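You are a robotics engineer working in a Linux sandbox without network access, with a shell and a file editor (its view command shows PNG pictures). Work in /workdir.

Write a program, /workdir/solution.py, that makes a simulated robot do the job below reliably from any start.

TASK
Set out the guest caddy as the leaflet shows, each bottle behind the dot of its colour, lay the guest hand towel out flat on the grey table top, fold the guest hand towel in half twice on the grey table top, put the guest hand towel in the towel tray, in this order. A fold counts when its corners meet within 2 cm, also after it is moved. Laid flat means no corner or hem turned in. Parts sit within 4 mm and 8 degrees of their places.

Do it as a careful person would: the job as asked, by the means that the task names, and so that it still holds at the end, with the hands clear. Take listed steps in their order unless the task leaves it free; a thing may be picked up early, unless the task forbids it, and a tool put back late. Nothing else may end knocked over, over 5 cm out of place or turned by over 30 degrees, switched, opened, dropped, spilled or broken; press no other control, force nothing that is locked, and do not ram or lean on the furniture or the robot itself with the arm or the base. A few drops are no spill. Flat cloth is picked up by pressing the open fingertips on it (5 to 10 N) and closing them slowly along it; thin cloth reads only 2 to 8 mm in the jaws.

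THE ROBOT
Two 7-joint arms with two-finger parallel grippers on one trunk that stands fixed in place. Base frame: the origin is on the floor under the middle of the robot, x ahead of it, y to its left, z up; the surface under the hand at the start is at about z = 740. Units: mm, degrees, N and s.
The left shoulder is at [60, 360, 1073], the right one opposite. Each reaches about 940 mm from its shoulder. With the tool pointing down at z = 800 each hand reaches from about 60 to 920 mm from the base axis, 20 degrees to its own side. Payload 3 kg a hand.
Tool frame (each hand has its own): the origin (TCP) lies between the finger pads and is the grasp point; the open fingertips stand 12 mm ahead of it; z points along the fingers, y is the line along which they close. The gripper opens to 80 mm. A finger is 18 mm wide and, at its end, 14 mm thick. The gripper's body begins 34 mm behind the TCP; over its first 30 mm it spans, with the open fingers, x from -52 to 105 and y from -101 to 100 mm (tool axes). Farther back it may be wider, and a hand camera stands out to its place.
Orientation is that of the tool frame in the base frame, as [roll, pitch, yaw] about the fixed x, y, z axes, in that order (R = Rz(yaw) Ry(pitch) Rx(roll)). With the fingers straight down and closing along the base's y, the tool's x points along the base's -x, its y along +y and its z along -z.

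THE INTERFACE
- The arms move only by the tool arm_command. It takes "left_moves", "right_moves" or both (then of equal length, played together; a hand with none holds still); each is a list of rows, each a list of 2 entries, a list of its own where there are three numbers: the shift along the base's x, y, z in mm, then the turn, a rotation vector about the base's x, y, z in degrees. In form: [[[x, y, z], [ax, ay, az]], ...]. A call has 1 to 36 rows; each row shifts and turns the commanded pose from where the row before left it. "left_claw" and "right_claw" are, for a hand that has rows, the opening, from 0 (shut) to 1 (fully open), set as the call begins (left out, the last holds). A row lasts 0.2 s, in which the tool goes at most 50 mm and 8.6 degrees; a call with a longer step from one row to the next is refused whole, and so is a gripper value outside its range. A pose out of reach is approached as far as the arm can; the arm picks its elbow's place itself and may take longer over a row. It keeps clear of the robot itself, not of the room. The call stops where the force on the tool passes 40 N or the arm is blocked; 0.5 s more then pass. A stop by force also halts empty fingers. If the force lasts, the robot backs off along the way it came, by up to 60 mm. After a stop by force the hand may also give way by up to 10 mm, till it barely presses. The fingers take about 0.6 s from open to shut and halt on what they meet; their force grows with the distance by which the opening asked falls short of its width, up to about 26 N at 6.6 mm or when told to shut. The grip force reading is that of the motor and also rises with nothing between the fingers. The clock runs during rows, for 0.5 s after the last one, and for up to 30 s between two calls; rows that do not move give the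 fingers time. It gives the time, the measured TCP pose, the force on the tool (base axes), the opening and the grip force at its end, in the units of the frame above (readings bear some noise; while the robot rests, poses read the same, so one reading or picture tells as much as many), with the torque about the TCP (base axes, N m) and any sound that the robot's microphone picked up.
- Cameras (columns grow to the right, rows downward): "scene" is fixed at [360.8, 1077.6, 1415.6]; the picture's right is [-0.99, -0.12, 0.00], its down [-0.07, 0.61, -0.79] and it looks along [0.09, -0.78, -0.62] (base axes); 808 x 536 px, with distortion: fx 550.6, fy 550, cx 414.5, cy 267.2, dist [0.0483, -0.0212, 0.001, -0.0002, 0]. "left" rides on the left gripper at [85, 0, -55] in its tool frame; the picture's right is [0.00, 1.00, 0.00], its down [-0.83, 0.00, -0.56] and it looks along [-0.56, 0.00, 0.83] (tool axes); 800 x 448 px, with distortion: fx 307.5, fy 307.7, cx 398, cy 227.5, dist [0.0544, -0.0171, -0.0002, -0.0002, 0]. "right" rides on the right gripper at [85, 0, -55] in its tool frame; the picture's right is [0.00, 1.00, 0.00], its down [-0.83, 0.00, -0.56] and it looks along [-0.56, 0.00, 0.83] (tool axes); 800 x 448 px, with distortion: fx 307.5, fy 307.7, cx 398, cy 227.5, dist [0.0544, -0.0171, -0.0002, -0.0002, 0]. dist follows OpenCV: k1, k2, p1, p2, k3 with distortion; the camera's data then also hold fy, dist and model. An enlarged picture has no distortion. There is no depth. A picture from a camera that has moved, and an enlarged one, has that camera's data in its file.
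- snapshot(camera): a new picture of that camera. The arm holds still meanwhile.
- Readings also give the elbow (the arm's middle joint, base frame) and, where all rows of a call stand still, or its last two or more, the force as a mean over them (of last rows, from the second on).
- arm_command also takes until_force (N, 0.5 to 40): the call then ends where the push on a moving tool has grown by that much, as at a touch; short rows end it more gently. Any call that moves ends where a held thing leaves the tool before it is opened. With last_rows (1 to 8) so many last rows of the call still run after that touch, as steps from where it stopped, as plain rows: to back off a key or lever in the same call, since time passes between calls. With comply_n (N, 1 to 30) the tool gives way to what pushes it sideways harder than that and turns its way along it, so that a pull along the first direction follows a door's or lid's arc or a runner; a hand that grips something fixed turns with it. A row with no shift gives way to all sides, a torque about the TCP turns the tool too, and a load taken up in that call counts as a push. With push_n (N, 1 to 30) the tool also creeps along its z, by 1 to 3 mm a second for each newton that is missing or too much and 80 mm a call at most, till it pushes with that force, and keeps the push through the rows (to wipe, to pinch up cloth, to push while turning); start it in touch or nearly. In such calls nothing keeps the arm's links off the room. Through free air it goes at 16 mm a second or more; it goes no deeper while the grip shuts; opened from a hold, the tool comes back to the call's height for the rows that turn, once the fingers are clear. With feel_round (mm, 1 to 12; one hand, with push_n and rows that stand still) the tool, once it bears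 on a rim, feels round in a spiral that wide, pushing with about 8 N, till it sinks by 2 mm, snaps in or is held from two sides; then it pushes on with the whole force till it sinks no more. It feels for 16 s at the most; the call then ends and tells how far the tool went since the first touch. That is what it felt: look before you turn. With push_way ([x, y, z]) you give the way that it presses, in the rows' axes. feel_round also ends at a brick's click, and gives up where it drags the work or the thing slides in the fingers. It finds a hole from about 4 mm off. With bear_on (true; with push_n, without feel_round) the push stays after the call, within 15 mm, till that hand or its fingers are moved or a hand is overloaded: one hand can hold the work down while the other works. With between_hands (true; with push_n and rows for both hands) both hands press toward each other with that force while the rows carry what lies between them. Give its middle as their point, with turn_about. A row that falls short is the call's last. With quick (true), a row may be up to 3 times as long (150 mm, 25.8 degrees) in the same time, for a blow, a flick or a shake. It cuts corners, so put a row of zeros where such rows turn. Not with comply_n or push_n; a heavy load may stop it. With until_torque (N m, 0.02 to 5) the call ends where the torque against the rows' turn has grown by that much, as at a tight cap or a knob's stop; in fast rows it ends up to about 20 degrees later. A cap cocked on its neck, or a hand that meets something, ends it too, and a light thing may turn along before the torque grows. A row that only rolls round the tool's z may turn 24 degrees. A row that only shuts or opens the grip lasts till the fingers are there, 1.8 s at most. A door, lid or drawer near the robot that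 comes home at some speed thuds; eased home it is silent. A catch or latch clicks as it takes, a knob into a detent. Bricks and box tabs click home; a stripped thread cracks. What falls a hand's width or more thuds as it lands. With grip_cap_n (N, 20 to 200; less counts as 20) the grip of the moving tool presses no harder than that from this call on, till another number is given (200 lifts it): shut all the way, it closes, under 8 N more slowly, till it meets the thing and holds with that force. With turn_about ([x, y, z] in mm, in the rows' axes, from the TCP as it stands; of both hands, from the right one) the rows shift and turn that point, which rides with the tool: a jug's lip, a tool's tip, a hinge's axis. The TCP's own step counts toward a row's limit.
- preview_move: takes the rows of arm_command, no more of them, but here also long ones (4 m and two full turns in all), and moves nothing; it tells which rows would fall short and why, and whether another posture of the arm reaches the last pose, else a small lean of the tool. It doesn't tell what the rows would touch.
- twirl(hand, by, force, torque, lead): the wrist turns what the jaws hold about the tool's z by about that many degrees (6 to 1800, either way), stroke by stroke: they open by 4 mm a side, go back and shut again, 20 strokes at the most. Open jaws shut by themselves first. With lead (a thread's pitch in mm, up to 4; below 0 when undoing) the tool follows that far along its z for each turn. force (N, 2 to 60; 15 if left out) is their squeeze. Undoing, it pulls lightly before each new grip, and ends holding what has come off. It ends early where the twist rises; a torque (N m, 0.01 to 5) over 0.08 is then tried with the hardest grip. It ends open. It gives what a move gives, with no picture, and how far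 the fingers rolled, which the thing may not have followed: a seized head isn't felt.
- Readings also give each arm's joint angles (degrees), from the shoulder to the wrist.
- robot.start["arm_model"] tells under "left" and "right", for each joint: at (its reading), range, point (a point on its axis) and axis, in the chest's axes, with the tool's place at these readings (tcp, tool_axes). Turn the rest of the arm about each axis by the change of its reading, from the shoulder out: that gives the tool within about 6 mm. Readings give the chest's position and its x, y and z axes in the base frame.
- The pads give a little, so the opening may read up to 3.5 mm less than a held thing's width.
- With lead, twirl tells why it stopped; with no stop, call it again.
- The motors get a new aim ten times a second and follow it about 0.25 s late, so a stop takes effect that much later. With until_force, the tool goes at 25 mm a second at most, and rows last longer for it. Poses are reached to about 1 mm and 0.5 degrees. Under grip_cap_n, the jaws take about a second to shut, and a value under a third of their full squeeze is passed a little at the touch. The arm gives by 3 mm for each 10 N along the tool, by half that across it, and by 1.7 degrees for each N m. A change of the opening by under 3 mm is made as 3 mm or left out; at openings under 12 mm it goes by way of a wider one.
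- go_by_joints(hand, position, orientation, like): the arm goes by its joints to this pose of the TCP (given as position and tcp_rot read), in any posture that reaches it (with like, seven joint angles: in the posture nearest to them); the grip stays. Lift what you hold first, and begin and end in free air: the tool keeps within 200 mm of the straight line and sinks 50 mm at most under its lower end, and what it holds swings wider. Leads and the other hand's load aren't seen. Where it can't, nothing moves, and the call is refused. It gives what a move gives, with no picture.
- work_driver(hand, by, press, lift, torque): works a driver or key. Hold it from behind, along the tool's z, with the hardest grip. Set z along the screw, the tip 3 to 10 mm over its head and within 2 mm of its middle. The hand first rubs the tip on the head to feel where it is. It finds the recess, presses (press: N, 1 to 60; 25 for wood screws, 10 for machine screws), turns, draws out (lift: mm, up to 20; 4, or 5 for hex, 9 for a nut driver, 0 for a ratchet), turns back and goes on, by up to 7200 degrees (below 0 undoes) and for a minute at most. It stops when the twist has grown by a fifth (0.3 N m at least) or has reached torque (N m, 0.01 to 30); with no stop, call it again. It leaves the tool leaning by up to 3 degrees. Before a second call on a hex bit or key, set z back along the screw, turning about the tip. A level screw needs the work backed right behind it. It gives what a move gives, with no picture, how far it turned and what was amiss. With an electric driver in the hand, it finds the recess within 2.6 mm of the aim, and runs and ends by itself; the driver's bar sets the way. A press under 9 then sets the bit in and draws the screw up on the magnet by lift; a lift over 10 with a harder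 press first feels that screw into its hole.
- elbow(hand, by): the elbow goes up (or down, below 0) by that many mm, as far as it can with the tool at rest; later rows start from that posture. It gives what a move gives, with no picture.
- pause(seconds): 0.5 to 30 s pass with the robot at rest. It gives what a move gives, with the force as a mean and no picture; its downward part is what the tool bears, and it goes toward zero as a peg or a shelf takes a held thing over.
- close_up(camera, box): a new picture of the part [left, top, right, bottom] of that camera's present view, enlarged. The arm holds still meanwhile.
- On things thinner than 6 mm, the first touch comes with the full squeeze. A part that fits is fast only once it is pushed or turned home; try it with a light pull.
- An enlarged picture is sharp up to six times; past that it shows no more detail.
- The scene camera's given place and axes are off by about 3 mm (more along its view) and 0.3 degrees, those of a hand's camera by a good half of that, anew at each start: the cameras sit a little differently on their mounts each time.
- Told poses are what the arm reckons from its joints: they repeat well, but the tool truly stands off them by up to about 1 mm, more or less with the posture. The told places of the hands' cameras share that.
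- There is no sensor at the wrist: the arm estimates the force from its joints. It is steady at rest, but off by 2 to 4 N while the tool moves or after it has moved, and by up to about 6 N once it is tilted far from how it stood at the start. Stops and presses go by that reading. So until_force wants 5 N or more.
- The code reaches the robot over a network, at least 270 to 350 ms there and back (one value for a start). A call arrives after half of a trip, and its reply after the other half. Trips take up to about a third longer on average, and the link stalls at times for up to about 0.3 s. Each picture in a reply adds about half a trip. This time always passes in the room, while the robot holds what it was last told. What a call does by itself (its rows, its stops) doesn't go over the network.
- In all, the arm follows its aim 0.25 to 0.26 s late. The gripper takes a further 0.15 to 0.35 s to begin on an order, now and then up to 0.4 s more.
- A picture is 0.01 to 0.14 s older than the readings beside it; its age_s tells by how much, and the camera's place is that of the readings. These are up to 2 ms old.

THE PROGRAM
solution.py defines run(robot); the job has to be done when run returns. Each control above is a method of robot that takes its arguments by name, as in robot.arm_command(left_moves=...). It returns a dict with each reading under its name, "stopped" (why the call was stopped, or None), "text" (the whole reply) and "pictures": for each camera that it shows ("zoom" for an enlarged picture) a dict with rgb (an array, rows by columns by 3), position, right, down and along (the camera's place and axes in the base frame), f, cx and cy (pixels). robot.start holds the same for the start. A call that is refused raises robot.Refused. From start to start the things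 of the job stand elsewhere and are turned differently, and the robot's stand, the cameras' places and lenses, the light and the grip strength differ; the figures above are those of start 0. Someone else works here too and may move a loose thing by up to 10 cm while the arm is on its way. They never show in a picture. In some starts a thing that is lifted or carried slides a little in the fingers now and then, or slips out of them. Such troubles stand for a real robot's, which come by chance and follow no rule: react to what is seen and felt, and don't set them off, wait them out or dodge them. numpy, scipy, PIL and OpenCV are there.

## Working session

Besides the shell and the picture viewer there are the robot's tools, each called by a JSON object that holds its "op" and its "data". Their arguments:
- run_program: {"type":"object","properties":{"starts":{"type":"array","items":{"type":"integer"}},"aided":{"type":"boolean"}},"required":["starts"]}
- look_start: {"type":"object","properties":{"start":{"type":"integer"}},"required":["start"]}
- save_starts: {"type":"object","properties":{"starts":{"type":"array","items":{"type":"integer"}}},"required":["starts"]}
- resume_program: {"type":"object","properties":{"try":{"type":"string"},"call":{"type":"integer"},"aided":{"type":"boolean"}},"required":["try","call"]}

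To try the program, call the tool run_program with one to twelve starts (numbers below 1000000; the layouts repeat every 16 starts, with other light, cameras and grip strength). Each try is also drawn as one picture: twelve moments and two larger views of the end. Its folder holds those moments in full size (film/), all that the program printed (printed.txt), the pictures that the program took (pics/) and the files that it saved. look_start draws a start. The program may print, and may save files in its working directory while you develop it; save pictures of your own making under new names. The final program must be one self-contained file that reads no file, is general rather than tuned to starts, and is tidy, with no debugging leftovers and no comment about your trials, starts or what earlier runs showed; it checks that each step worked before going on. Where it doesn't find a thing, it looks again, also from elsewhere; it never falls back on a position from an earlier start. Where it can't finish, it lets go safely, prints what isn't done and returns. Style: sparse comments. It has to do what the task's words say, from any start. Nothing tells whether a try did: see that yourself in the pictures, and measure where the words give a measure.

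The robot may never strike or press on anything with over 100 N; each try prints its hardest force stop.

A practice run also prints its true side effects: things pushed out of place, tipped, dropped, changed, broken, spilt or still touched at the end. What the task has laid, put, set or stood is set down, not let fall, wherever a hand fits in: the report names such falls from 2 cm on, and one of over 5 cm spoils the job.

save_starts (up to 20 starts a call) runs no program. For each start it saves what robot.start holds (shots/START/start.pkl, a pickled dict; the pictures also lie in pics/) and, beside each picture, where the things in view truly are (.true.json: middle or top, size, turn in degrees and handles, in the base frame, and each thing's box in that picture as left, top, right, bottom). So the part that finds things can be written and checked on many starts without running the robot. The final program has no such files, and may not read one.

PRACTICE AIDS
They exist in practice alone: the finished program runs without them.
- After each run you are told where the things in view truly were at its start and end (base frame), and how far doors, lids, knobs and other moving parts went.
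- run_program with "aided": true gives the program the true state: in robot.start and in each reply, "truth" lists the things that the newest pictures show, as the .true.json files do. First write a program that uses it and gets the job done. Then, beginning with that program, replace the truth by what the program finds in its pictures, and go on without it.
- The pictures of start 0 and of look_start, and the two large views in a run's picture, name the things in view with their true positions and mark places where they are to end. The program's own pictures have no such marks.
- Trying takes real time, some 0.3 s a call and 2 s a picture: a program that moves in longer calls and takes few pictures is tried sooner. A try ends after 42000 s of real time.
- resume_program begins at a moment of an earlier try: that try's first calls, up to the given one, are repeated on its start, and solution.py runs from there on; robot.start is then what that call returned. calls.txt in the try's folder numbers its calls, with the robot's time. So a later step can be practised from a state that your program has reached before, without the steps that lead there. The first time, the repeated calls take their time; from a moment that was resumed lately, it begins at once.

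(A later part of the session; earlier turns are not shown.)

```bash
cd /workdir; cat src/a_base.py src/f_outline.py
```

```text
"""Sets out the guest caddy, then lays out, folds and puts away the guest hand towel.

A pose is [x, y, z, yaw, lean x, lean y]: the tool points down, is turned by yaw (at 0 its camera
is on the robot's side), and its fingers then lean toward (lean x, lean y) by that many degrees.
"""
import copy
import itertools
import math
from collections import namedtuple

import cv2
import numpy as np
from scipy.spatial import cKDTree
from scipy.spatial.transform import Rotation

TABLE = 740.0
HANDS = ("left", "right")
SIDE = {"left": 1, "right": -1}
OTHER = {"left": "right", "right": "left"}
SHOULDER = {"left": np.array([60.0, 360, 1073]), "right": np.array([60.0, -360, 1073])}
CAMERA_AT = np.array([85.0, 0, -55])
FINGERTIP = 12.0
DOWNWARD = np.diag([-1.0, 1, -1])
STILL = [[0, 0, 0], [0, 0, 0]]
norm = np.linalg.norm


class GiveUp(Exception):
    """A step can't be finished."""


# ---------------------------------------------------------------- geometry

def vec(*parts):
    return np.hstack(parts).astype(float)


def unit(v):
    return v / np.maximum(norm(v, axis=-1, keepdims=True), 1e-9)


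def heading(v):
    return math.degrees(math.atan2(v[1], v[0]))


def way(angle):
    angle = np.radians(angle)
    return np.stack([np.cos(angle), np.sin(angle)], -1)


def left_of(v):
    return np.stack([-v[..., 1], v[..., 0]], -1)


def wrap(angle, middle=0.0, span=360.0):
    return (angle - middle + span / 2) % span - span / 2 + middle


def turn(x=0.0, y=0.0, z=0.0):
    return cv2.Rodrigues(np.radians(vec(x, y, z)))[0]


def rigid(rotation, origin):
    frame = np.eye(4)
    frame[:3, :3], frame[:3, 3] = rotation, origin
    return frame


def upright(xy, z=TABLE, yaw=0.0):
    return rigid(turn(z=yaw), vec(xy[:2], z))


def stands(frame):
    return frame[2, 2] > 0.7


def carry(frame, points):
    return np.asarray(points) @ frame[:3, :3].T + frame[:3, 3]


def at_height(xy, z):
    xy = np.asarray(xy, float)
    return np.concatenate([xy, np.full(xy.shape[:-1] + (1,), float(z))], -1)


def axes(pose):
    return turn(pose[5], -pose[4]) @ turn(z=pose[3]) @ DOWNWARD


def frame_of(pose):
    return rigid(axes(pose), pose[:3])


def azimuth(hand, xy):
    return heading(xy[:2] - SHOULDER[hand][:2])


def easy_yaw(hand, xy, yaw, span=360.0):
    """The equivalent yaw nearest to the middle of the last joint's range."""
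    return wrap(yaw, azimuth(hand, xy) - 45 * SIDE[hand], span)


def pose_of(hand, frame):
    z = frame[:3, 2]
    lean = unit(z[:2]) * math.degrees(math.atan2(norm(z[:2]), -z[2]))
    yaw = heading((turn(lean[1], -lean[0]).T @ frame[:3, :3] @ DOWNWARD)[:, 0])
    return vec(frame[:3, 3], easy_yaw(hand, frame[:3, 3], yaw), lean)


def moved(pose, xy=(0, 0), z=0.0):
    return pose + vec(xy, z, 0, 0, 0)


def tips_at(xy, z, yaw=0.0, lean=(0, 0)):
    pose = vec(xy, z, yaw, lean)
    pose[:3] -= FINGERTIP * axes(pose)[:, 2]
    return pose


def stretch(hand, pose):
    """Distance from the shoulder to the wrist."""
    z = axes(pose)[:, 2]
    d = SHOULDER[hand] - (pose[:3] - 207 * z)
    along = d @ z
    return math.hypot(along, math.sqrt(max(d @ d - along ** 2, 0)) - 88)


def strain(hand, pose):
    """0 for an easy pose, more toward the arm's limits, infinite beyond them."""
    length = stretch(hand, pose)
    twist = abs(pose[3] - azimuth(hand, pose) + 45 * SIDE[hand])
    if not 222 < length < 686 or twist > 155:
        return math.inf
    return 0.5 * max(0, 270 - length, length - 640) + 0.3 * max(0, twist - 110)


# ---------------------------------------------------------------- obstacles

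class Block:
    """An upright prism on the table: a rectangle, grown by a radius."""

    def __init__(self, middle, top, half=(0, 0), yaw=0.0, radius=0.0):
        self.middle, self.top, self.half, self.radius = vec(middle[:2]), top, vec(half), radius
        self.axes = turn(z=yaw)[:2, :2]

    def beside(self, xy):
        q = np.abs((xy - self.middle) @ self.axes) - self.half
        return norm(np.maximum(q, 0), axis=-1) + np.minimum(q.max(-1), 0) - self.radius

    def distance(self, points, far=40.0):
        points = points[points[:, 2] < self.top + far]
        if not len(points):
            return far
        side, above = self.beside(points[:, :2]), points[:, 2] - self.top
        outside = np.hypot(np.maximum(side, 0), np.maximum(above, 0))
        return (outside + np.minimum(np.maximum(side, above), 0)).min()


class Heap(Block):
    """Discs round these spots."""

    def __init__(self, spots, top, radius):
        super().__init__((0, 0), top, radius=radius)
        self.spots = cKDTree(spots)

    def beside(self, xy):
        return self.spots.query(xy)[0] - self.radius


def lattice(*spans, step=14.0):
    lines = [np.linspace(a, b, math.ceil(abs(b - a) / step) + 1) for a, b in spans]
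    return np.stack(np.meshgrid(*lines, indexing="ij"), -1).reshape(-1, len(spans))


PALM = np.vstack([
    lattice((-20, 20), (-101, 101), (-34, -34)),
    lattice((-24, 24), (-101, 101), (-60, -60), step=24),
    lattice((-32, 32), (-101, 101), (-95, -95), step=32),
    lattice((-52, -28), (-35, 35), (-85, -45), step=24),
    lattice((45, 106), (-21, 21), (-80, -40), step=21),
    *[at_height(r * way(np.arange(0, 360, 30)), z) for r, z in ((50, -105), (55, -150), (62, -200), (62, -250))],
])


def fingers(gap):
    one = np.vstack([lattice((-9, 9), (gap / 2, gap / 2 + thick), (z, z), step=9)
                     for z, thick in ((12, 14), (-5, 15), (-18, 21), (-30, 26))])
    return np.vstack([one, one * (1, -1, 1)])


def crowding(pose, gap, blocks, gripped=(), room=12.0):
    """0 where the hand has room, more as it nears things, infinite where it would touch."""
    frame = frame_of(pose)
    palm, tips = carry(frame, PALM), carry(frame, fingers(gap))
    if palm[:, 2].min() < TABLE + 4 or tips[:, 2].min() < TABLE + 0.5:
        return math.inf
    whole = np.vstack([palm, tips])
    gaps = np.array([b.distance(whole) for b in blocks] + [b.distance(palm) + 6 for b in gripped] + [room])
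    return math.inf if gaps.min() < 0.5 else float(np.sum(np.maximum(room - gaps, 0) ** 2) * 40 / room ** 2)


# ---------------------------------------------------------------- arms

class Arms:
    def __init__(self, robot):
        self.robot, self.now = robot, robot.start

    def frame(self, hand):
        rotation = Rotation.from_euler("xyz", self.now[hand + "_tcp_rot"], degrees=True)
        return rigid(rotation.as_matrix(), self.now[hand + "_position"])

    def pose(self, hand):
        return pose_of(hand, self.frame(hand))

    def gap(self, hand):
        return self.now[hand + "_finger_gap"]

    def rows(self, paths, step, swing):
        """Rows that take each hand through its list of poses, all hands in time."""
        paths = {hand: [self.pose(hand), *path] for hand, path in paths.items()}
        rows = {hand: [] for hand in paths}
        for legs in zip(*[zip(path, path[1:]) for path in paths.values()]):
            count = max(math.ceil(max(norm((b - a)[:3]) / step, (abs(b[3] - a[3]) + norm((b - a)[4:])) / swing, 1))
                        for a, b in legs)
            for hand, (a, b) in zip(paths, legs):
                poses = np.linspace(a, b, count + 1)
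                for p, q in zip(poses, poses[1:]):
                    spin = Rotation.from_matrix(axes(q) @ axes(p).T).as_rotvec(degrees=True)
                    rows[hand].append([(q - p)[:3].tolist(), spin.tolist()])
        return rows

    def command(self, rows, gap=None, **options):
        for hand, moves in rows.items():
            options[hand + "_moves"] = moves
            if gap is not None:
                options[hand + "_claw"] = min(gap, 80) / 80
        self.now = self.robot.arm_command(**options)
        return not self.now["stopped"]

    def hold(self, hands, rows=1, gap=None, **options):
        return self.command({hand: [STILL] * rows for hand in hands}, gap, **options)

    def follow(self, paths, step=48.0, gap=None, **options):
        """True if the hands went all the way."""
        rows = self.rows(paths, step, 8.4)
        for i in range(0, max(map(len, rows.values())), 36):
            if not self.command({hand: moves[i:i + 36] for hand, moves in rows.items()}, gap, **options):
                return False
        if self.lag(paths) > 2.5 and not options:
            self.hold(paths)
        return self.lag(paths) < 8

    def lag(self, paths):
        return max(norm((self.pose(hand) - path[-1])[:3]) for hand, path in paths.items())

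    def move(self, hand, *poses, **options):
        return self.follow({hand: poses}, **options)

    def settle(self, hand, pose):
        for _ in range(3):
            error = self.pose(hand) - pose
            if norm(error[:3]) < 0.4 and norm(error[3:]) < 0.4:
                break
            self.move(hand, pose, pose)

    def route(self, hand, start, goal, height):
        """Up, round the shoulder at no less than that height, and down."""
        first, last = start.copy(), goal.copy()
        first[2], last[2] = max(start[2], height), max(goal[2], height)
        shoulder = SHOULDER[hand][:2]
        path = []
        for share in np.linspace(0, 1, math.ceil(norm((last - first)[:2]) / 140) + 1)[1:]:
            pose = first + share * (last - first)
            radius = np.interp(share, (0, 1), [norm(p[:2] - shoulder) for p in (first, last)])
            angle = np.interp(share, (0, 1), [azimuth(hand, p) for p in (first, last)])
            pose[:2] = shoulder + radius * way(angle)
            path.append(pose)
        return [first] * bool(first[2] > start[2] + 1) + path + [goal] * bool(last[2] > goal[2] or not path)

    def travel(self, hand, goal, height=890.0, **options):
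        if self.move(hand, *self.route(hand, self.pose(hand), goal, height), **options):
            return True
        if self.now["stopped"] or min(self.pose(hand)[2], goal[2]) < height:
            return False
        try:
            turns = Rotation.from_matrix(axes(goal)).as_euler("xyz", degrees=True)
            self.now = self.robot.go_by_joints(hand=hand, position=goal[:3].tolist(), orientation=turns.tolist())
        except self.robot.Refused:
            return False
        return self.lag({hand: [goal]}) < 8

    def routes(self, goals, height):
        paths = {hand: self.route(hand, self.pose(hand), goal, height) for hand, goal in goals.items()}
        return {hand: path + path[-1:] * (max(map(len, paths.values())) - len(path)) for hand, path in paths.items()}

    def can_follow(self, paths):
        rows = self.rows(paths, 400, 60)
        try:
            reply = self.robot.preview_move(**{hand + "_moves": moves for hand, moves in rows.items()})
        except self.robot.Refused:
            return False
        return "every row is in reach" in reply["text"]




# ---------------------------------------------------------------- the towel's outline

WIDTH, LENGTH, LAYER = 298.0, 398.0, 6.0
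Corner = namedtuple("Corner", "at inward angle doubt step")


def line_through(points):
    """The middle, direction and scatter of points along a line."""
    middle = points.mean(0)
    _, spread, axis = np.linalg.svd(points - middle, full_matrices=False)
    return middle, axis[0] * np.sign(axis[0] @ (points[-1] - points[0]) + 1e-9), spread[1] / math.sqrt(len(points))


def crossing(a, u, b, v):
    return a + u * ((b - a) @ left_of(v)) / (u @ left_of(v) + 1e-9)


class Outline:
    """The rim of the towel on the table, anticlockwise in steps of 2 mm, where it lies so many layers deep."""

    def __init__(self, view, layers=1):
        self.points, self.seen, self.area, self.corners = np.zeros((0, 2)), np.zeros(0, bool), 0.0, []
        mask = cv2.morphologyEx(np.uint8(view.mask("purple")) & view.open, cv2.MORPH_CLOSE, np.ones((3, 3)))
        bulk = cv2.morphologyEx(mask, cv2.MORPH_OPEN, np.ones((15, 15)))
        _, pieces = cv2.connectedComponents(mask)
        spots = view.onto(np.argwhere(bulk[::4, ::4])[:, ::-1] * 4, TABLE) if bulk[::4, ::4].any() else np.zeros((0, 2))
        near = pieces[::4, ::4][bulk[::4, ::4] > 0][(np.abs(spots - (560, 50)) < (440, 700)).all(1)]
        if len(near) < 40:
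            return
        large = cv2.resize(np.float32(pieces == np.bincount(near).argmax()), None, fx=3, fy=3)
        rims = cv2.findContours(np.uint8(large > 0.5), cv2.RETR_EXTERNAL, cv2.CHAIN_APPROX_NONE)[0]
        pixels = (max(rims, key=len)[:, 0] - 1) / 3
        high, low = view.onto(pixels, TABLE + LAYER * layers), view.onto(pixels, TABLE + 1)
        sense = np.sign(cv2.contourArea(np.float32(high), True))
        inward = sense * left_of(np.roll(high, -12, 0) - np.roll(high, 12, 0))
        points = np.where(((view.eye[:2] - high) * inward).sum(1, keepdims=True) < 0, low, high)[::int(sense)]
        points = np.mean([np.roll(points, k, 0) for k in range(-3, 4)], 0)
        run = np.cumsum(norm(points - np.roll(points, 1, 0), axis=1))
        at = np.arange(0, run[-1], 2.0)
        self.points = np.column_stack([np.interp(at, run, c) for c in points.T])
        seen = cv2.erode(view.open, np.ones((7, 7)))[view.index(pixels)][::int(sense)]
        self.seen = np.interp(at, run, seen) > 0.99
        self.area = cv2.contourArea(np.float32(self.points)) / (WIDTH * LENGTH)
        self.find_corners()

    def find_corners(self):
        """A corner of the towel is square and sharp, between straight hems; a fold seldom is all that."""
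        points = self.points
        before, after = unit(points - np.roll(points, 10, 0)), unit(np.roll(points, -10, 0) - points)
        bend = np.degrees(np.arctan2((left_of(before) * after).sum(1), (before * after).sum(1)))
        for i in np.flatnonzero((bend > 45) & (bend >= np.max([np.roll(bend, k) for k in range(-10, 11)], 0))):
            arms = [points.take(i + np.arange(*span), 0, mode="wrap") for span in ((-17, -2), (3, 18))]
            if self.seen.take(i + np.arange(-9, 10), mode="wrap").all():
                (a, u, first), (b, v, second) = map(line_through, arms)
                angle, tip = 180 - wrap(heading(v) - heading(u), 90), crossing(a, u, b, v)
                blunt = norm(points.take(i + np.arange(-4, 5), 0, mode="wrap") - tip, axis=1).min()
                doubt = abs(angle - 88) / 15 + blunt / 3 + (first + second) / 1.5
                self.corners.append(Corner(tip if blunt < 6 else points[i], unit(v - u), angle, doubt, i))

    def plain_spot(self, step):
        middle, along, _ = line_through(self.points.take(step + np.arange(-12, 13), 0, mode="wrap"))
        return Corner(middle, left_of(along), 180.0, 3.5, step % len(self.points))

    def hems(self):
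        """(doubt, first end, second end) for stretches of the rim that may be a short hem, likeliest first."""
        pairs, found = list(itertools.permutations(self.corners, 2)), []
        for corner in self.corners:
            pairs += [(corner, self.plain_spot(corner.step + 140)), (self.plain_spot(corner.step - 140), corner)]
        for a, b in pairs:
            chord, rim = norm(a.at - b.at), 2 * ((b.step - a.step) % len(self.points))
            if 225 < chord < 420:
                misfit = min(abs(rim - WIDTH), abs(rim - LENGTH) + 30) / 20 + (rim - chord) / 40
                found.append((a.doubt + b.doubt + misfit, a, b))
        return sorted(found, key=lambda hem: hem[0])

    @property
    def middle(self):
        return (self.points.min(0) + self.points.max(0)) / 2

    def square_corner(self, xy, yaw, within):
        """Where the outermost layers near xy end, for a corner that points toward yaw; None if it isn't in view."""
        near = np.flatnonzero(norm(self.points - xy, axis=1) < within)
        if not len(near):
            return None
        tip = near[np.argmax(self.points[near] @ way(yaw))]
        steps = tip + np.arange(-14, 15)
        rim, normals = self.points.take(steps, 0, mode="wrap"), way(yaw + vec(-45, 45))
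        corner = (rim @ normals.T).max(0) @ normals
        good = self.seen.take(steps[7:-7], mode="wrap").all() and norm(corner - self.points[tip]) < 19
        return corner if good else None

    def quad(self):
        """The corners at the far right, far left, near left and near right; None if it has no four."""
        yaws = wrap(cv2.minAreaRect(np.float32(self.points))[2], 0, 90) + vec(-45, 45, 135, 225)
        corners = [self.square_corner(self.middle, yaw, LENGTH) for yaw in yaws]
        return None if any(corner is None for corner in corners) else np.array(corners)

    def is_rectangle(self, depth, width, slack):
        quad = self.quad()
        if quad is None:
            return False
        lengths = norm(quad - np.roll(quad, 1, 0), axis=1)
        filled = self.area * WIDTH * LENGTH / cv2.contourArea(np.float32(quad))
        return np.abs(lengths - [depth, width] * 2).max() < slack and abs(filled - 1) < 0.07
```

```bash
cd /workdir; cat src/g_towel.py; cat dev/w1.py
```

```text
# ---------------------------------------------------------------- the towel

# The inner finger presses on the cloth so deep from its edge and draws it to the outer one, which stands on the
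# table. What ends up in the jaws falls flat again when they open.
Pinch = namedtuple("Pinch", "layers depth gap roll in_jaws")
SINGLE, DOUBLE, PACKET = Pinch(1, 34, 50, 4, 26), Pinch(2, 46, 62, 5, 36), Pinch(4, 52, 72, 10, 38)
FROM_SIDE = 14.0
Stroke = namedtuple("Stroke", "cost starts targets pitches")


def together(*steps):
    return {hand: [step[hand] for step in steps] for hand in steps[0]}


def raised(poses, z):
    return {hand: moved(pose, z=z) for hand, pose in poses.items()}


def eased(poses, line=(1, 0)):
    """The same fingertips, with the hands leaning along that line as far as their reach needs."""
    found = {}
    for hand, pose in poses.items():
        tips = tips_of(pose)
        options = [(angle, tips_at(tips[:2], tips[2], pose[3], pose[4:] + angle * vec(line))) for angle in range(-48, 69, 4)]
        found[hand] = min(options, key=lambda o: min(strain(hand, o[1]), 100 + abs(stretch(hand, o[1]) - 450))
                          + 0.35 * abs(o[0]))[1]
    return found


def tips_of(pose):
    return carry(frame_of(pose), (0, 0, FINGERTIP))


def deeper(pinch, misses):
    more = min(10 * misses, 80 - pinch.gap)
    return pinch._replace(depth=pinch.depth + more, gap=pinch.gap + more, in_jaws=pinch.in_jaws + 0.7 * more)


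def elbow_room(poses):
    """0 where two hands have room beside each other, infinite where they would meet."""
    if len(poses) < 2:
        return 0
    gap = min(norm(np.subtract(*[carry(frame_of(pose), (0, 0, z)) for pose in poses.values()])) + spare
              for z, spare in ((-207, 0), (0, 70)))
    return max(0, 256 - gap) if gap > 205 else math.inf


def facing(corners):
    """For each hand, the way along the hem toward the other."""
    return {hand: unit(corners[OTHER[hand]] - corners[hand]) for hand in corners}


def on_hem(hand, corner, along, inward, depth, z, pitch=0.0, roll=0.0):
    """Fingers astride a line along the hem, by its corner, with the camera outward."""
    xy = corner + FROM_SIDE * along + depth * inward
    return tips_at(xy, z, easy_yaw(hand, xy, heading(along)), pitch * along + roll * inward)


def pinching(hand, corner, along, inward, pinch, pitch):
    z = TABLE + 6 + 4 * pinch.layers + 0.15 * abs(pitch)
    return on_hem(hand, corner, along, inward, pinch.depth - pinch.gap / 2, z, pitch, pinch.roll)


def across(corners, toward):
    normal = left_of(facing(corners)["left"])
    return normal * np.sign(normal @ toward)


def midway(corners):
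    return (corners["left"] + corners["right"]) / 2


def level_quad(near, depth):
    return near + np.array([(depth, -0.5), (depth, 0.5), (0, 0.5), (0, -0.5)]) * (1, WIDTH)


class Towel:
    def __init__(self, bench):
        self.bench, self.arms, self.eyes = bench, bench.arms, bench.eyes
        self.where = bench.caddy[:2, 3] + (-70, 380)
        self.near = self.far = None
        self.misses = 0

    # ---- seeing

    def look(self, layers=1):
        """The whole outline, from above."""
        outline = None
        for distance, shift in ((540, 0), (540, 0), (620, 0), (620, 250), (620, -250)):
            outline = Outline(self.bench.look_at(self.where + (0, shift), distance - 50 * layers), layers)
            if outline.area:
                self.where = outline.middle
                if outline.seen.mean() > (0.995 if distance < 600 else 0.9):
                    break
        return outline

    def sight(self, corners, outward, layers, within):
        """Each hand's camera finds its corner anew; None if one doesn't."""
        along, found = facing(corners), {}
        for hand, corner in corners.items():
            outline = Outline(self.eyes.look(hand), layers)
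            found[hand] = outline.square_corner(corner, heading(outward - along[hand]), within)
        return None if any(corner is None for corner in found.values()) else found

    # ---- planning

    def stroke(self, starts, targets, pinch, blocks):
        """The best lean of each hand along the hem for taking these corners to those."""
        inward, rated = unit(midway(targets) - midway(starts)), {}
        for hand in HANDS:
            along, ahead, rated[hand] = facing(starts)[hand], facing(targets)[hand], []
            for pitch in range(-30, 31, 6):
                poses = [pinching(hand, starts[hand], along, across(starts, inward), pinch, pitch),
                         on_hem(hand, targets[hand], ahead, -inward, pinch.in_jaws, TABLE + 12 * pinch.layers, pitch)]
                cost = sum(strain(hand, pose) for pose in poses) + 0.3 * abs(pitch)
                if cost < math.inf:
                    rated[hand].append((cost + sum(crowding(pose, pinch.gap, blocks) for pose in poses), pitch))
        options = [Stroke(math.inf, starts, targets, None)]
        for (first, a), (second, b) in itertools.product(*rated.values()):
            wrists = norm(starts["left"] - starts["right"]) - 2 * FROM_SIDE + 3.8 * (a + b)
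            if wrists > 205:
                options.append(Stroke(first + second + 0.005 * (a - b) ** 2 + max(0, 256 - wrists), starts, targets,
                                      {"left": a, "right": b}))
        return min(options, key=lambda stroke: stroke.cost)

    def grips(self, hand, corner, sense, pinch, blocks):
        """(cost, pose) for the ways to pinch the hem that leaves a corner anticlockwise (1) or clockwise (-1)."""
        along = way(heading(corner.inward) - sense * corner.angle / 2)
        at = corner.at + along * np.clip(pinch.depth / math.tan(math.radians(min(corner.angle, 90))), 0, 16)
        found = []
        for pitch in range(-36, 37, 6):
            pose = pinching(hand, at, along, sense * left_of(along), pinch, pitch)
            cost = strain(hand, pose) + 0.3 * abs(pitch) if tips_of(pose)[0] > self.bench.edge + 8 else math.inf
            if cost < math.inf:
                found.append((cost + crowding(pose, pinch.gap, blocks), pose))
        return found

    def ways_to_lift(self, outline, pinch):
        """(doubt, poses) for lifting the towel by what may be a hem, else by one corner; the most promising first."""
        blocks, found = self.bench.blocks(), []
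        for doubt, first, second in outline.hems()[:10]:
            for hand in HANDS:
                swing = abs(wrap(heading((first.at - second.at) * SIDE[hand]) - 90))
                options = [(a + b + elbow_room({hand: p, OTHER[hand]: q}), {hand: p, OTHER[hand]: q})
                           for (a, p), (b, q) in itertools.product(self.grips(hand, first, 1, pinch, blocks),
                                                                   self.grips(OTHER[hand], second, -1, pinch, blocks))]
                if options and swing < 135:
                    cost, poses = min(options, key=lambda option: option[0])
                    found.append((doubt + cost / 60 + swing / 200 + 0.6 * (hand == "right"), doubt, poses))
        for corner, hand, sense in itertools.product(outline.corners, HANDS, (1, -1)):
            cost, pose = min(self.grips(hand, corner, sense, pinch, blocks), key=lambda o: o[0], default=(math.inf, None))
            found.append((7 + corner.doubt + cost / 30, math.inf, {hand: pose}))
        return [f[1:] for f in sorted(found, key=lambda f: f[0]) if f[0] < math.inf]

    def first_stroke(self, quad, far, blocks):
        targets = {hand: far + (0, WIDTH / 2 * SIDE[hand]) for hand in HANDS}
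        return self.stroke({"left": quad[2], "right": quad[3]}, targets, SINGLE, blocks)

    def second_stroke(self, quad, blocks):
        options = [self.stroke(*({far: quad[a], OTHER[far]: quad[3 - a]} for a in order), DOUBLE, blocks)
                   for far in HANDS for order in ((1, 0), (0, 1))]
        return min(options, key=lambda stroke: stroke.cost)

    def choose_site(self):
        """Where the near hem is to lie when the towel is spread, and where the far one when it is folded."""
        blocks, edge, rated = self.bench.blocks(), self.bench.edge, []
        rim = lattice((0, LENGTH), (-WIDTH / 2, WIDTH / 2), step=25)
        for near in lattice((edge + 12, edge + 132), self.bench.caddy[1, 3] + (270, 520), step=10):
            clear = min(block.beside(rim + near).min() for block in blocks)
            folded = min(norm(near + (9, 135 * SIDE[hand]) - SHOULDER[hand][:2]) for hand in HANDS)
            far = max(norm(near + (LENGTH, 135 * SIDE[hand]) - SHOULDER[hand][:2]) for hand in HANDS)
            rated.append((max(0, 40 - clear) ** 2 / 40 + 1.5 * max(0, edge + 30 - near[0]) + max(0, 315 - folded) ** 2 / 50
                          + max(0, far - 760) ** 2 / 300, near))
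        self.near = min(rated, key=lambda r: r[0])[1]
        rated = []
        for shift in lattice((200, 320), (-40, 40), step=40):
            far = self.near + shift
            cost = self.first_stroke(level_quad(self.near, LENGTH), far, blocks).cost + 0.3 * abs(shift[1])
            rated.append((cost + self.second_stroke(level_quad(far - (200, 0), 200), blocks).cost, far))
        self.far = min(rated, key=lambda r: r[0] + 0.03 * abs(r[1][0] - 600))[1]

    # ---- handling

    def hover(self, poses):
        for aside in (set(HANDS) - set(poses), HANDS):
            for hand in aside:
                self.bench.park(hand)
            paths = self.arms.routes(eased(raised(poses, 95)), 900)
            if self.arms.can_follow({hand: paths[hand] + [poses[hand]] for hand in poses}):
                return self.arms.follow(paths, gap=80)
        return False

    def pinch(self, poses, gap):
        arms = self.arms
        arms.follow(together(eased(raised(poses, 45)), raised(poses, 20), raised(poses, 10), poses, poses), gap=gap)
        arms.hold(poses, 4, push_n=6)
        arms.hold(poses, 6, gap=0, push_n=6, grip_cap_n=20)
        self.misses = 0 if self.holds(poses) else self.misses + 1
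        return not self.misses

    def holds(self, hands):
        return all(self.arms.gap(hand) > 1.2 for hand in hands)

    def carry(self, *steps, step=25):
        paths = together(*steps)
        self.arms.follow(paths, step)
        return not self.arms.now["stopped"] and self.arms.lag(paths) < 25 and self.holds(paths)

    def release(self, hands, gap=50, wipe=(0, 0)):
        self.arms.hold(hands, 3, gap=gap)
        poses = {hand: moved(self.arms.pose(hand), wipe) for hand in hands}
        self.arms.follow(together(poses, raised(poses, 25), eased(raised(poses, 100))), 25)

    def over_site(self, hands, x, z, half=133.0):
        """Poses that hold the towel so far beyond its near hem's place, and so high."""
        half = half if len(hands) > 1 else 60
        return eased({hand: tips_at(self.near + (x, half * SIDE[hand]), TABLE + z, -90 * SIDE[hand]) for hand in hands})

    def put_down(self):
        """After a slip, whatever is still held is trailed down toward the robot."""
        held = [hand for hand in HANDS if self.holds([hand]) and self.arms.gap(hand) < 30]
        if held and self.arms.pose(held[0])[2] > TABLE + 70:
            for hand in set(HANDS) - set(held):
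                self.bench.park(hand)
            self.carry(self.over_site(held, 120, 150), self.over_site(held, 45, 45))
        self.release(held or HANDS)
        self.where = self.near + (150, 0)
        return False

    def take_hem(self, stroke, pinch):
        """Pinches two corners, which are looked at again from above them."""
        corners, poses = stroke.starts, None
        inward = across(corners, midway(stroke.targets) - midway(corners))
        for closer in (False, True):
            if closer:
                corners = self.hover(poses) and self.sight(corners, -inward, pinch.layers, 30)
                if not corners:
                    return None
            poses = {hand: pinching(hand, corners[hand], facing(corners)[hand], inward, pinch, stroke.pitches[hand])
                     for hand in HANDS}
        return poses if self.pinch(poses, pinch.gap) else self.release(HANDS)

    def swing_to_site(self, poses):
        """Steps that lift what is pinched and turn it till the hands are side by side."""
        tips = {hand: tips_of(pose)[:2] for hand, pose in poses.items()}
        middle = np.mean(list(tips.values()), 0)
        half = np.clip(norm(np.subtract(*tips.values())) / 2, 110, 133) if len(tips) > 1 else 60
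        steps = [eased(raised(poses, 60))]
        for share, z in ((0.25, 160), (0.5, 220), (0.75, 260), (1, 280)):
            step = {}
            for hand, pose in poses.items():
                arm = tips[hand] - middle if len(tips) > 1 else vec(0, half * SIDE[hand])
                angle = 90 * SIDE[hand] + (1 - share) * wrap(heading(arm) - 90 * SIDE[hand])
                xy = np.average([tips[hand] - arm, self.near + (150, 0)], 0, (1 - share, share))
                radius = max(half, np.interp(share, (0, 1), (norm(arm), half)))
                step[hand] = tips_at(xy + radius * way(angle), TABLE + z, pose[3] - share * (pose[3] + 90 * SIDE[hand]))
            steps.append(eased(step))
        return steps, half

    def draw_taut(self, half):
        """Parts the hands till the hem between them pulls, or is as long as it can be."""
        self.arms.follow(together(self.over_site(HANDS, 150, 280, 135)), 2, until_force=6)
        return max(half, np.subtract(*[tips_of(self.arms.pose(hand)) for hand in HANDS])[1] / 2 - 2)

    def lay(self, poses, pinch, fully):
        """Lifts the towel till it hangs, and trails it down toward the robot.
        Unless it is laid fully, its free end is drawn on till it is within easy reach."""
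        if not self.pinch(poses, pinch.gap):
            return self.release(poses)
        steps, half = self.swing_to_site(poses)
        if not self.carry(*steps, step=35):
            return self.put_down()
        if len(poses) > 1 and half < 130:
            half = self.draw_taut(half)
        landing = ((185, 180), (60, 48), (pinch.in_jaws, 10)) if fully else ((120, 200), (10, 150), (30, 80), (70, 45))
        for path, step in ((((300, 425), (455, 425)), 35), (((455, 425),) * 4 + ((415, 395), (335, 350)) + landing, 25)):
            if not self.carry(*[self.over_site(poses, x, z, half) for x, z in path], step=step):
                return self.put_down()
        self.release(poses, wipe=self.wipe * vec(-1, 0))
        self.where = self.near + (LENGTH / 2 if fully else 150, 0)

    def spread(self, outline):
        pinch = deeper(SINGLE, self.misses)
        for doubt, poses in self.ways_to_lift(outline, pinch)[:8]:
            if self.hover(poses):
                return self.lay(poses, pinch, doubt < min(5.5, outline.hems()[0][0] + 1) if len(poses) > 1 else False)
        raise GiveUp("no corner of the towel is within reach")

    wipe = 0.0

    def fold(self, stroke, pinch, length, pull=(0, 0)):
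        """Carries a hem over onto the opposite one, after drawing the whole towel so far along."""
        pinch = deeper(pinch, self.misses)
        poses = self.take_hem(stroke, pinch)
        if not poses:
            return False
        targets = {hand: xy + pull for hand, xy in stroke.targets.items()}
        onward = across(targets, midway(targets) - midway(stroke.starts))
        flap, low = length / 2 - pinch.in_jaws, TABLE + 6 + 12 * pinch.layers

        def over(back, z):
            poses = {hand: on_hem(hand, targets[hand], facing(targets)[hand], -onward, back, z, stroke.pitches[hand])
                     for hand in HANDS}
            return eased(poses, onward) if z > low + 30 else poses

        def arc(along, up):
            return over(length / 2 - along * flap, low + up * flap)

        peel = [{hand: moved(pose, 15 * onward, 35) for hand, pose in poses.items()}]
        if norm(pull):
            peel += [over(300, TABLE + 190), over(240, TABLE + 228)]
        else:
            peel += [arc(-0.55, 0.65)]
        for steps, within in ((peel + [arc(-0.05, 0.92)], 70), (None, 25)):
            if not self.carry(*(steps or (arc(0.4, 0.8), arc(0.64, 0.5), arc(0.82, 0.25)))):
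                return self.put_down()
            targets = self.sight(targets, onward, pinch.layers, within) or targets
            onward = across(targets, onward)
        if not self.carry(arc(0.95, 0.06), arc(1, 0), arc(1, 0), step=15):
            return self.put_down()
        self.release(HANDS, wipe=self.wipe * onward)
        self.where = midway(targets) - length / 4 * onward
        return True

    def first_fold(self, quad):
        stroke = self.first_stroke(quad, self.far, self.bench.blocks())
        return stroke.cost < math.inf and self.fold(stroke._replace(targets={"left": quad[1], "right": quad[0]}), SINGLE,
                                                    LENGTH, self.far - (quad[0] + quad[1]) / 2)

    def second_fold(self, quad):
        stroke = self.second_stroke(quad, self.bench.blocks())
        return stroke.cost < math.inf and self.fold(stroke, DOUBLE, WIDTH)

    def stow(self, quad):
        """Lifts the packet by the middle of its hems and trails it into the tray."""
        along = unit(quad[1] - quad[0])
        inward, middle = left_of(along), self.bench.tray[:2, 3]
        xy = (quad[0] + quad[1]) / 2 + (PACKET.depth - PACKET.gap / 2) * inward
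        onward = way(wrap(heading(self.bench.tray[:, 0]), 0, 180))
        hand = min(HANDS, key=lambda hand: max(norm(spot - SHOULDER[hand][:2]) for spot in (xy, middle + 70 * onward)))
        start = tips_at(xy, TABLE + 22, easy_yaw(hand, xy, heading(along), 180), PACKET.roll * inward)
        start = eased({hand: start}, along * SIDE[OTHER[hand]])
        if not self.hover(start) or not self.pinch(start, PACKET.gap):
            self.release([hand])
            return False
        yaw = start[hand][3] + wrap(heading(onward) - heading(-inward))

        def over(along, z):
            return eased({hand: tips_at(middle + along * onward, TABLE + z, yaw)}, onward)

        lift = [eased({hand: moved(start[hand], back * inward, z)})
                for back, z in ((15, 35), (70, 110), (130, 180), (140, 225))]
        if not (self.carry(*lift, over(-115, 235)) and self.arms.hold([hand], 3)
                and self.carry(over(-105, 180), over(-60, 140), over(10, 80), over(50, 45), over(105 - PACKET.in_jaws, 34))):
            return self.put_down()
        self.release([hand], 56)
        self.where = middle
        return True
import random
def tw():
    t=SPY.truth.get('guest hand towel'); return np.array(t['own_corners'],float)
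def twlog(tag):
    t=SPY.truth.get('guest hand towel'); log(SPY.n,SPY.t,tag,np.int32(t['own_corners']).tolist(),t['lies_open'],t['top_z'])
def trace_towel():
    trace(Towel,'choose_site',lambda s:f'{s.near} {s.far} edge {s.bench.edge:.0f}')
    trace(Towel,'pinch',lambda s,p,g:f'{[s.arms.gap(h) for h in p]} {[p[h].round().tolist() for h in p]}',False)
    trace(Towel,'put_down'); trace(Towel,'lay',lambda s,p,pi,fu:f'fully {fu}',False); trace(Towel,'draw_taut',lambda s,h:[s.arms.now[h+'_contact_force'] for h in HANDS]); trace(Towel,'fold',args=False); trace(Towel,'stow',args=False)
    f=Towel.sight
    def sight(s,c,o,l,w):
        r=f(s,c,o,l,w); C=tw()
        near=lambda p:C[np.argmin(norm(C[:,:2]-p,axis=1)+3*(C[:,2]-743)),:2]
        jaw={h:[carry(np.linalg.inv(s.arms.frame(h)),x).round().tolist() for x in C if norm(x-s.arms.frame(h)[:3,3])<55 and x[2]>765] for h in HANDS}
        log(SPY.n,SPY.t,' sight',r and [f'moved{r[h]-c[h]} err{r[h]-near(r[h])}' for h in r],'jaw',list(jaw.values()),[s.arms.gap(h) for h in HANDS]); return r
    Towel.sight=sight
def who(c,C):
    d=norm(C[:,:2]-c.at,axis=1); return int(d.argmin()) if d.min()<14 else '-'
def spread(T):
    o=T.look(); twlog('start')
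    for k in range(6):
        if o.is_rectangle(403,292,17): return o
        log('   hems',' '.join(f'{who(a,tw())}{who(b,tw())}:{d:.1f}' for d,a,b in o.hems()[:4]))
        T.spread(o)
        o=T.look(); twlog('laid'); q=o.quad(); log('   area',round(o.area,3),q is not None and norm(q-np.roll(q,1,0),axis=1))
def loose(b):
    b.rest=[Block(t['centre'],t['foot_top_z'][1],vec(t['size'][:2])/2,t['yaw']) for n,t in SPY.truth.items() if n in NAMES.values() and 'brush' not in n or n=='toothbrush rest']
@guarded
def run(robot):
    global SINGLE,DOUBLE,PACKET
    trace_towel(); rnd=random.SystemRandom()
    b=Bench(robot); b.get_bearings(); loose(b); T=Towel(b); T.choose_site()
    T.wipe=rnd.choice([0,25]); SINGLE=SINGLE._replace(roll=rnd.choice([0,2,4])); log('wipe',T.wipe,SINGLE)
    o=spread(T)
    if not o: return
    for k in range(3):
        ok=T.first_fold(o.quad()); o=T.look(2 if ok else 1)
        if ok or not o.is_rectangle(403,292,22): break
    twlog('fold1'); C=tw()[:,:2]; q=o.quad(); log('ERR1',C[2]-C[1],C[3]-C[0],q is not None and norm(q-np.roll(q,1,0),axis=1))
    if not ok or q is None: return
    for k in range(3):
        ok=T.second_fold(o.quad()); o=T.look(4 if ok else 2)
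        if ok or not o.is_rectangle(203,298,25): break
    twlog('fold2'); C=tw()[:,:2]; q=o.quad(); log('ERR2',(C-C[0]).tolist(),q is not None and norm(q-np.roll(q,1,0),axis=1))
    if not ok or q is None: return
    T.stow(q); o=T.look(4); twlog('stow'); C=tw()[:,:2]; log('ERR3',(C-C[0]).tolist())
```

```bash
cd /workdir; grep -v '^SW' runs/021_start9/log.txt | tail -n +2 | cut -c1-330; grep '^SW' runs/021_start9/log.txt | sed -n '1p;2p;40p;41p;100p' | cut -c1-900
```

```text
hover [([275, 255, 1295], [22, 32, 11, 79, 3, 83, -148]), ([80, -307, 1395], [11, -6, 34, 138, -15, 35, 58])]
elbow left [([339, 342, 1240], [-12, 52, 66, 77, -33, 90, -127]), ([80, -307, 1395], [11, -6, 34, 138, -15, 35, 58])]
, 0.5]
right_moment: [0.15, 0.08, -0.12]
right_finger_gap: 80.1
right_grip_force: 0.0
right_joint angles: [11.9, -6.8, 34.4, 138.6, -15.9, 35.7, 58.4]
right_elbow: [80.0, -307.9, 1395.1]
chest position: [-0.1, 0.0, 1073.0]
chest axes: [[1.0, 0.0001, 0.0], [-0.0001, 1.0, -0.0001], [0.0, 0.0001, 1.0]]
moved [([313, 410, 1272], [-28, 46, 69, 91, -31, 87, -134]), ([151, -279, 1376], [16, 8, 38, 122, -29, 43, 74])]
moved [([340, 344, 1241], [-12, 52, 65, 77, -32, 90, -128]), ([78, -307, 1394], [11, -7, 34, 138, -15, 35, 58])]
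elbow right [([340, 344, 1241], [-12, 52, 66, 77, -32, 90, -128]), ([-36, -192, 1336], [-35, -35, 80, 137, 34, 41, 22])]
 1.0]
right_moment: [0.09, 0.12, -0.1]
right_finger_gap: 80.1
right_grip_force: 0.0
right_joint angles: [-35.3, -35.9, 80.9, 137.1, 34.9, 41.1, 22.7]
right_elbow: [-36.0, -192.1, 1336.9]
chest position: [-0.2, 0.0, 1073.0]
chest axes: [[1.0, 0.0, 0.0001], [0.0, 1.0, -0.0001], [-0.0001, 0.0001, 1.0]]
moved [([313, 412, 1272], [-28, 46, 70, 91, -31, 86, -134]), ([-14, -151, 1313], [-48, -39, 96, 121, 35, 46, 30])]
moved [([339, 340, 1240], [-11, 51, 64, 77, -31, 90, -128]), ([-34, -196, 1339], [-34, -35, 80, 137, 34, 40, 22])]
hover [([-79, 135, 1265], [-40, -54, 81, 134, 55, 53, 9]), ([323, -322, 1260], [-6, 45, 54, 77, -23, 87, -133])]
elbow right [([-79, 135, 1265], [-40, -54, 81, 134, 55, 53, 9]), ([358, -358, 1203], [-15, 62, 78, 75, -45, 96, -122])]
6]
right_moment: [0.14, -0.21, -0.05]
right_finger_gap: 80.1
right_grip_force: 0.1
right_joint angles: [-15.4, 62.7, 78.8, 75.9, -45.6, 96.6, -122.4]
right_elbow: [358.9, -358.0, 1203.0]
chest position: [0.0, -0.2, 1073.0]
chest axes: [[1.0, 0.0, -0.0001], [0.0, 1.0, 0.0001], [0.0001, -0.0001, 1.0]]
moved [([-55, 110, 1250], [-47, -55, 90, 119, 53, 56, 19]), ([339, -441, 1220], [-32, 60, 83, 90, -45, 94, -126])]
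moved [([-81, 137, 1265], [-39, -54, 81, 135, 55, 52, 9]), ([359, -359, 1204], [-15, 62, 79, 76, -45, 96, -122])]
elbow left [([-97, 108, 1209], [-42, -67, 80, 133, 65, 62, 4]), ([359, -359, 1204], [-15, 62, 79, 76, -45, 96, -122])]
 [0.0, -2.5, 0.5]
right_moment: [0.08, 0.01, 0.05]
right_finger_gap: 80.1
right_grip_force: 0.1
right_joint angles: [-15.4, 62.7, 79.0, 76.1, -45.7, 96.7, -122.6]
right_elbow: [359.0, -359.1, 1204.1]
chest position: [-0.1, -0.1, 1073.0]
chest axes: [[1.0, 0.0, 0.0], [0.0, 1.0, 0.0], [0.0, 0.0, 1.0]]
moved [([-71, 87, 1195], [-48, -68, 85, 118, 64, 65, 14]), ([341, -441, 1218], [-32, 61, 84, 89, -46, 95, -125])]
moved [([-97, 108, 1209], [-42, -67, 80, 133, 65, 63, 4]), ([359, -360, 1204], [-15, 62, 79, 76, -45, 96, -122])]
SW plain left 540 0 0 1 1 | right hand would fall short: row 7, 8, 9, 10, 11, 12, 13, 14, 15, 16 (row 7: the arm would meet the other arm; short by 23.0 mm and 0.0 degrees; no clear posture reaches the last pose from here)
SW plain left 540 0 0 -1 1 | left hand would fall short: row 11, 12, 13, 14, 15, 16 (row 11: the arm would meet the other arm; short by 14.0 mm and 0.0 degrees; no clear posture reaches the last pose from here)
SW plain left 600 0 36 -1 1 | left hand would fall short: row 11, 12, 13, 14, 15, 16 (row 11: the arm is stretched; short by 26.0 mm and 0.0 degrees; no clear posture reaches the last pose from here)
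SW plain left 600 12 0 1 1 | right hand would fall short: row 13, 14, 15, 16 (row 13: the arm would meet the other arm; short by 15.0 mm and 0.0 degrees; no clear posture reaches the last pose from here)
SW plain left 720 0 12 -1 1 | left hand would fall short: row 6, 7, 8, 9, 10, 11, 12, 13, 14, 15, 16 (row 6: the arm would meet the other arm; short by 15.0 mm and 0.0 degrees; no clear posture reaches the last pose from here)
```

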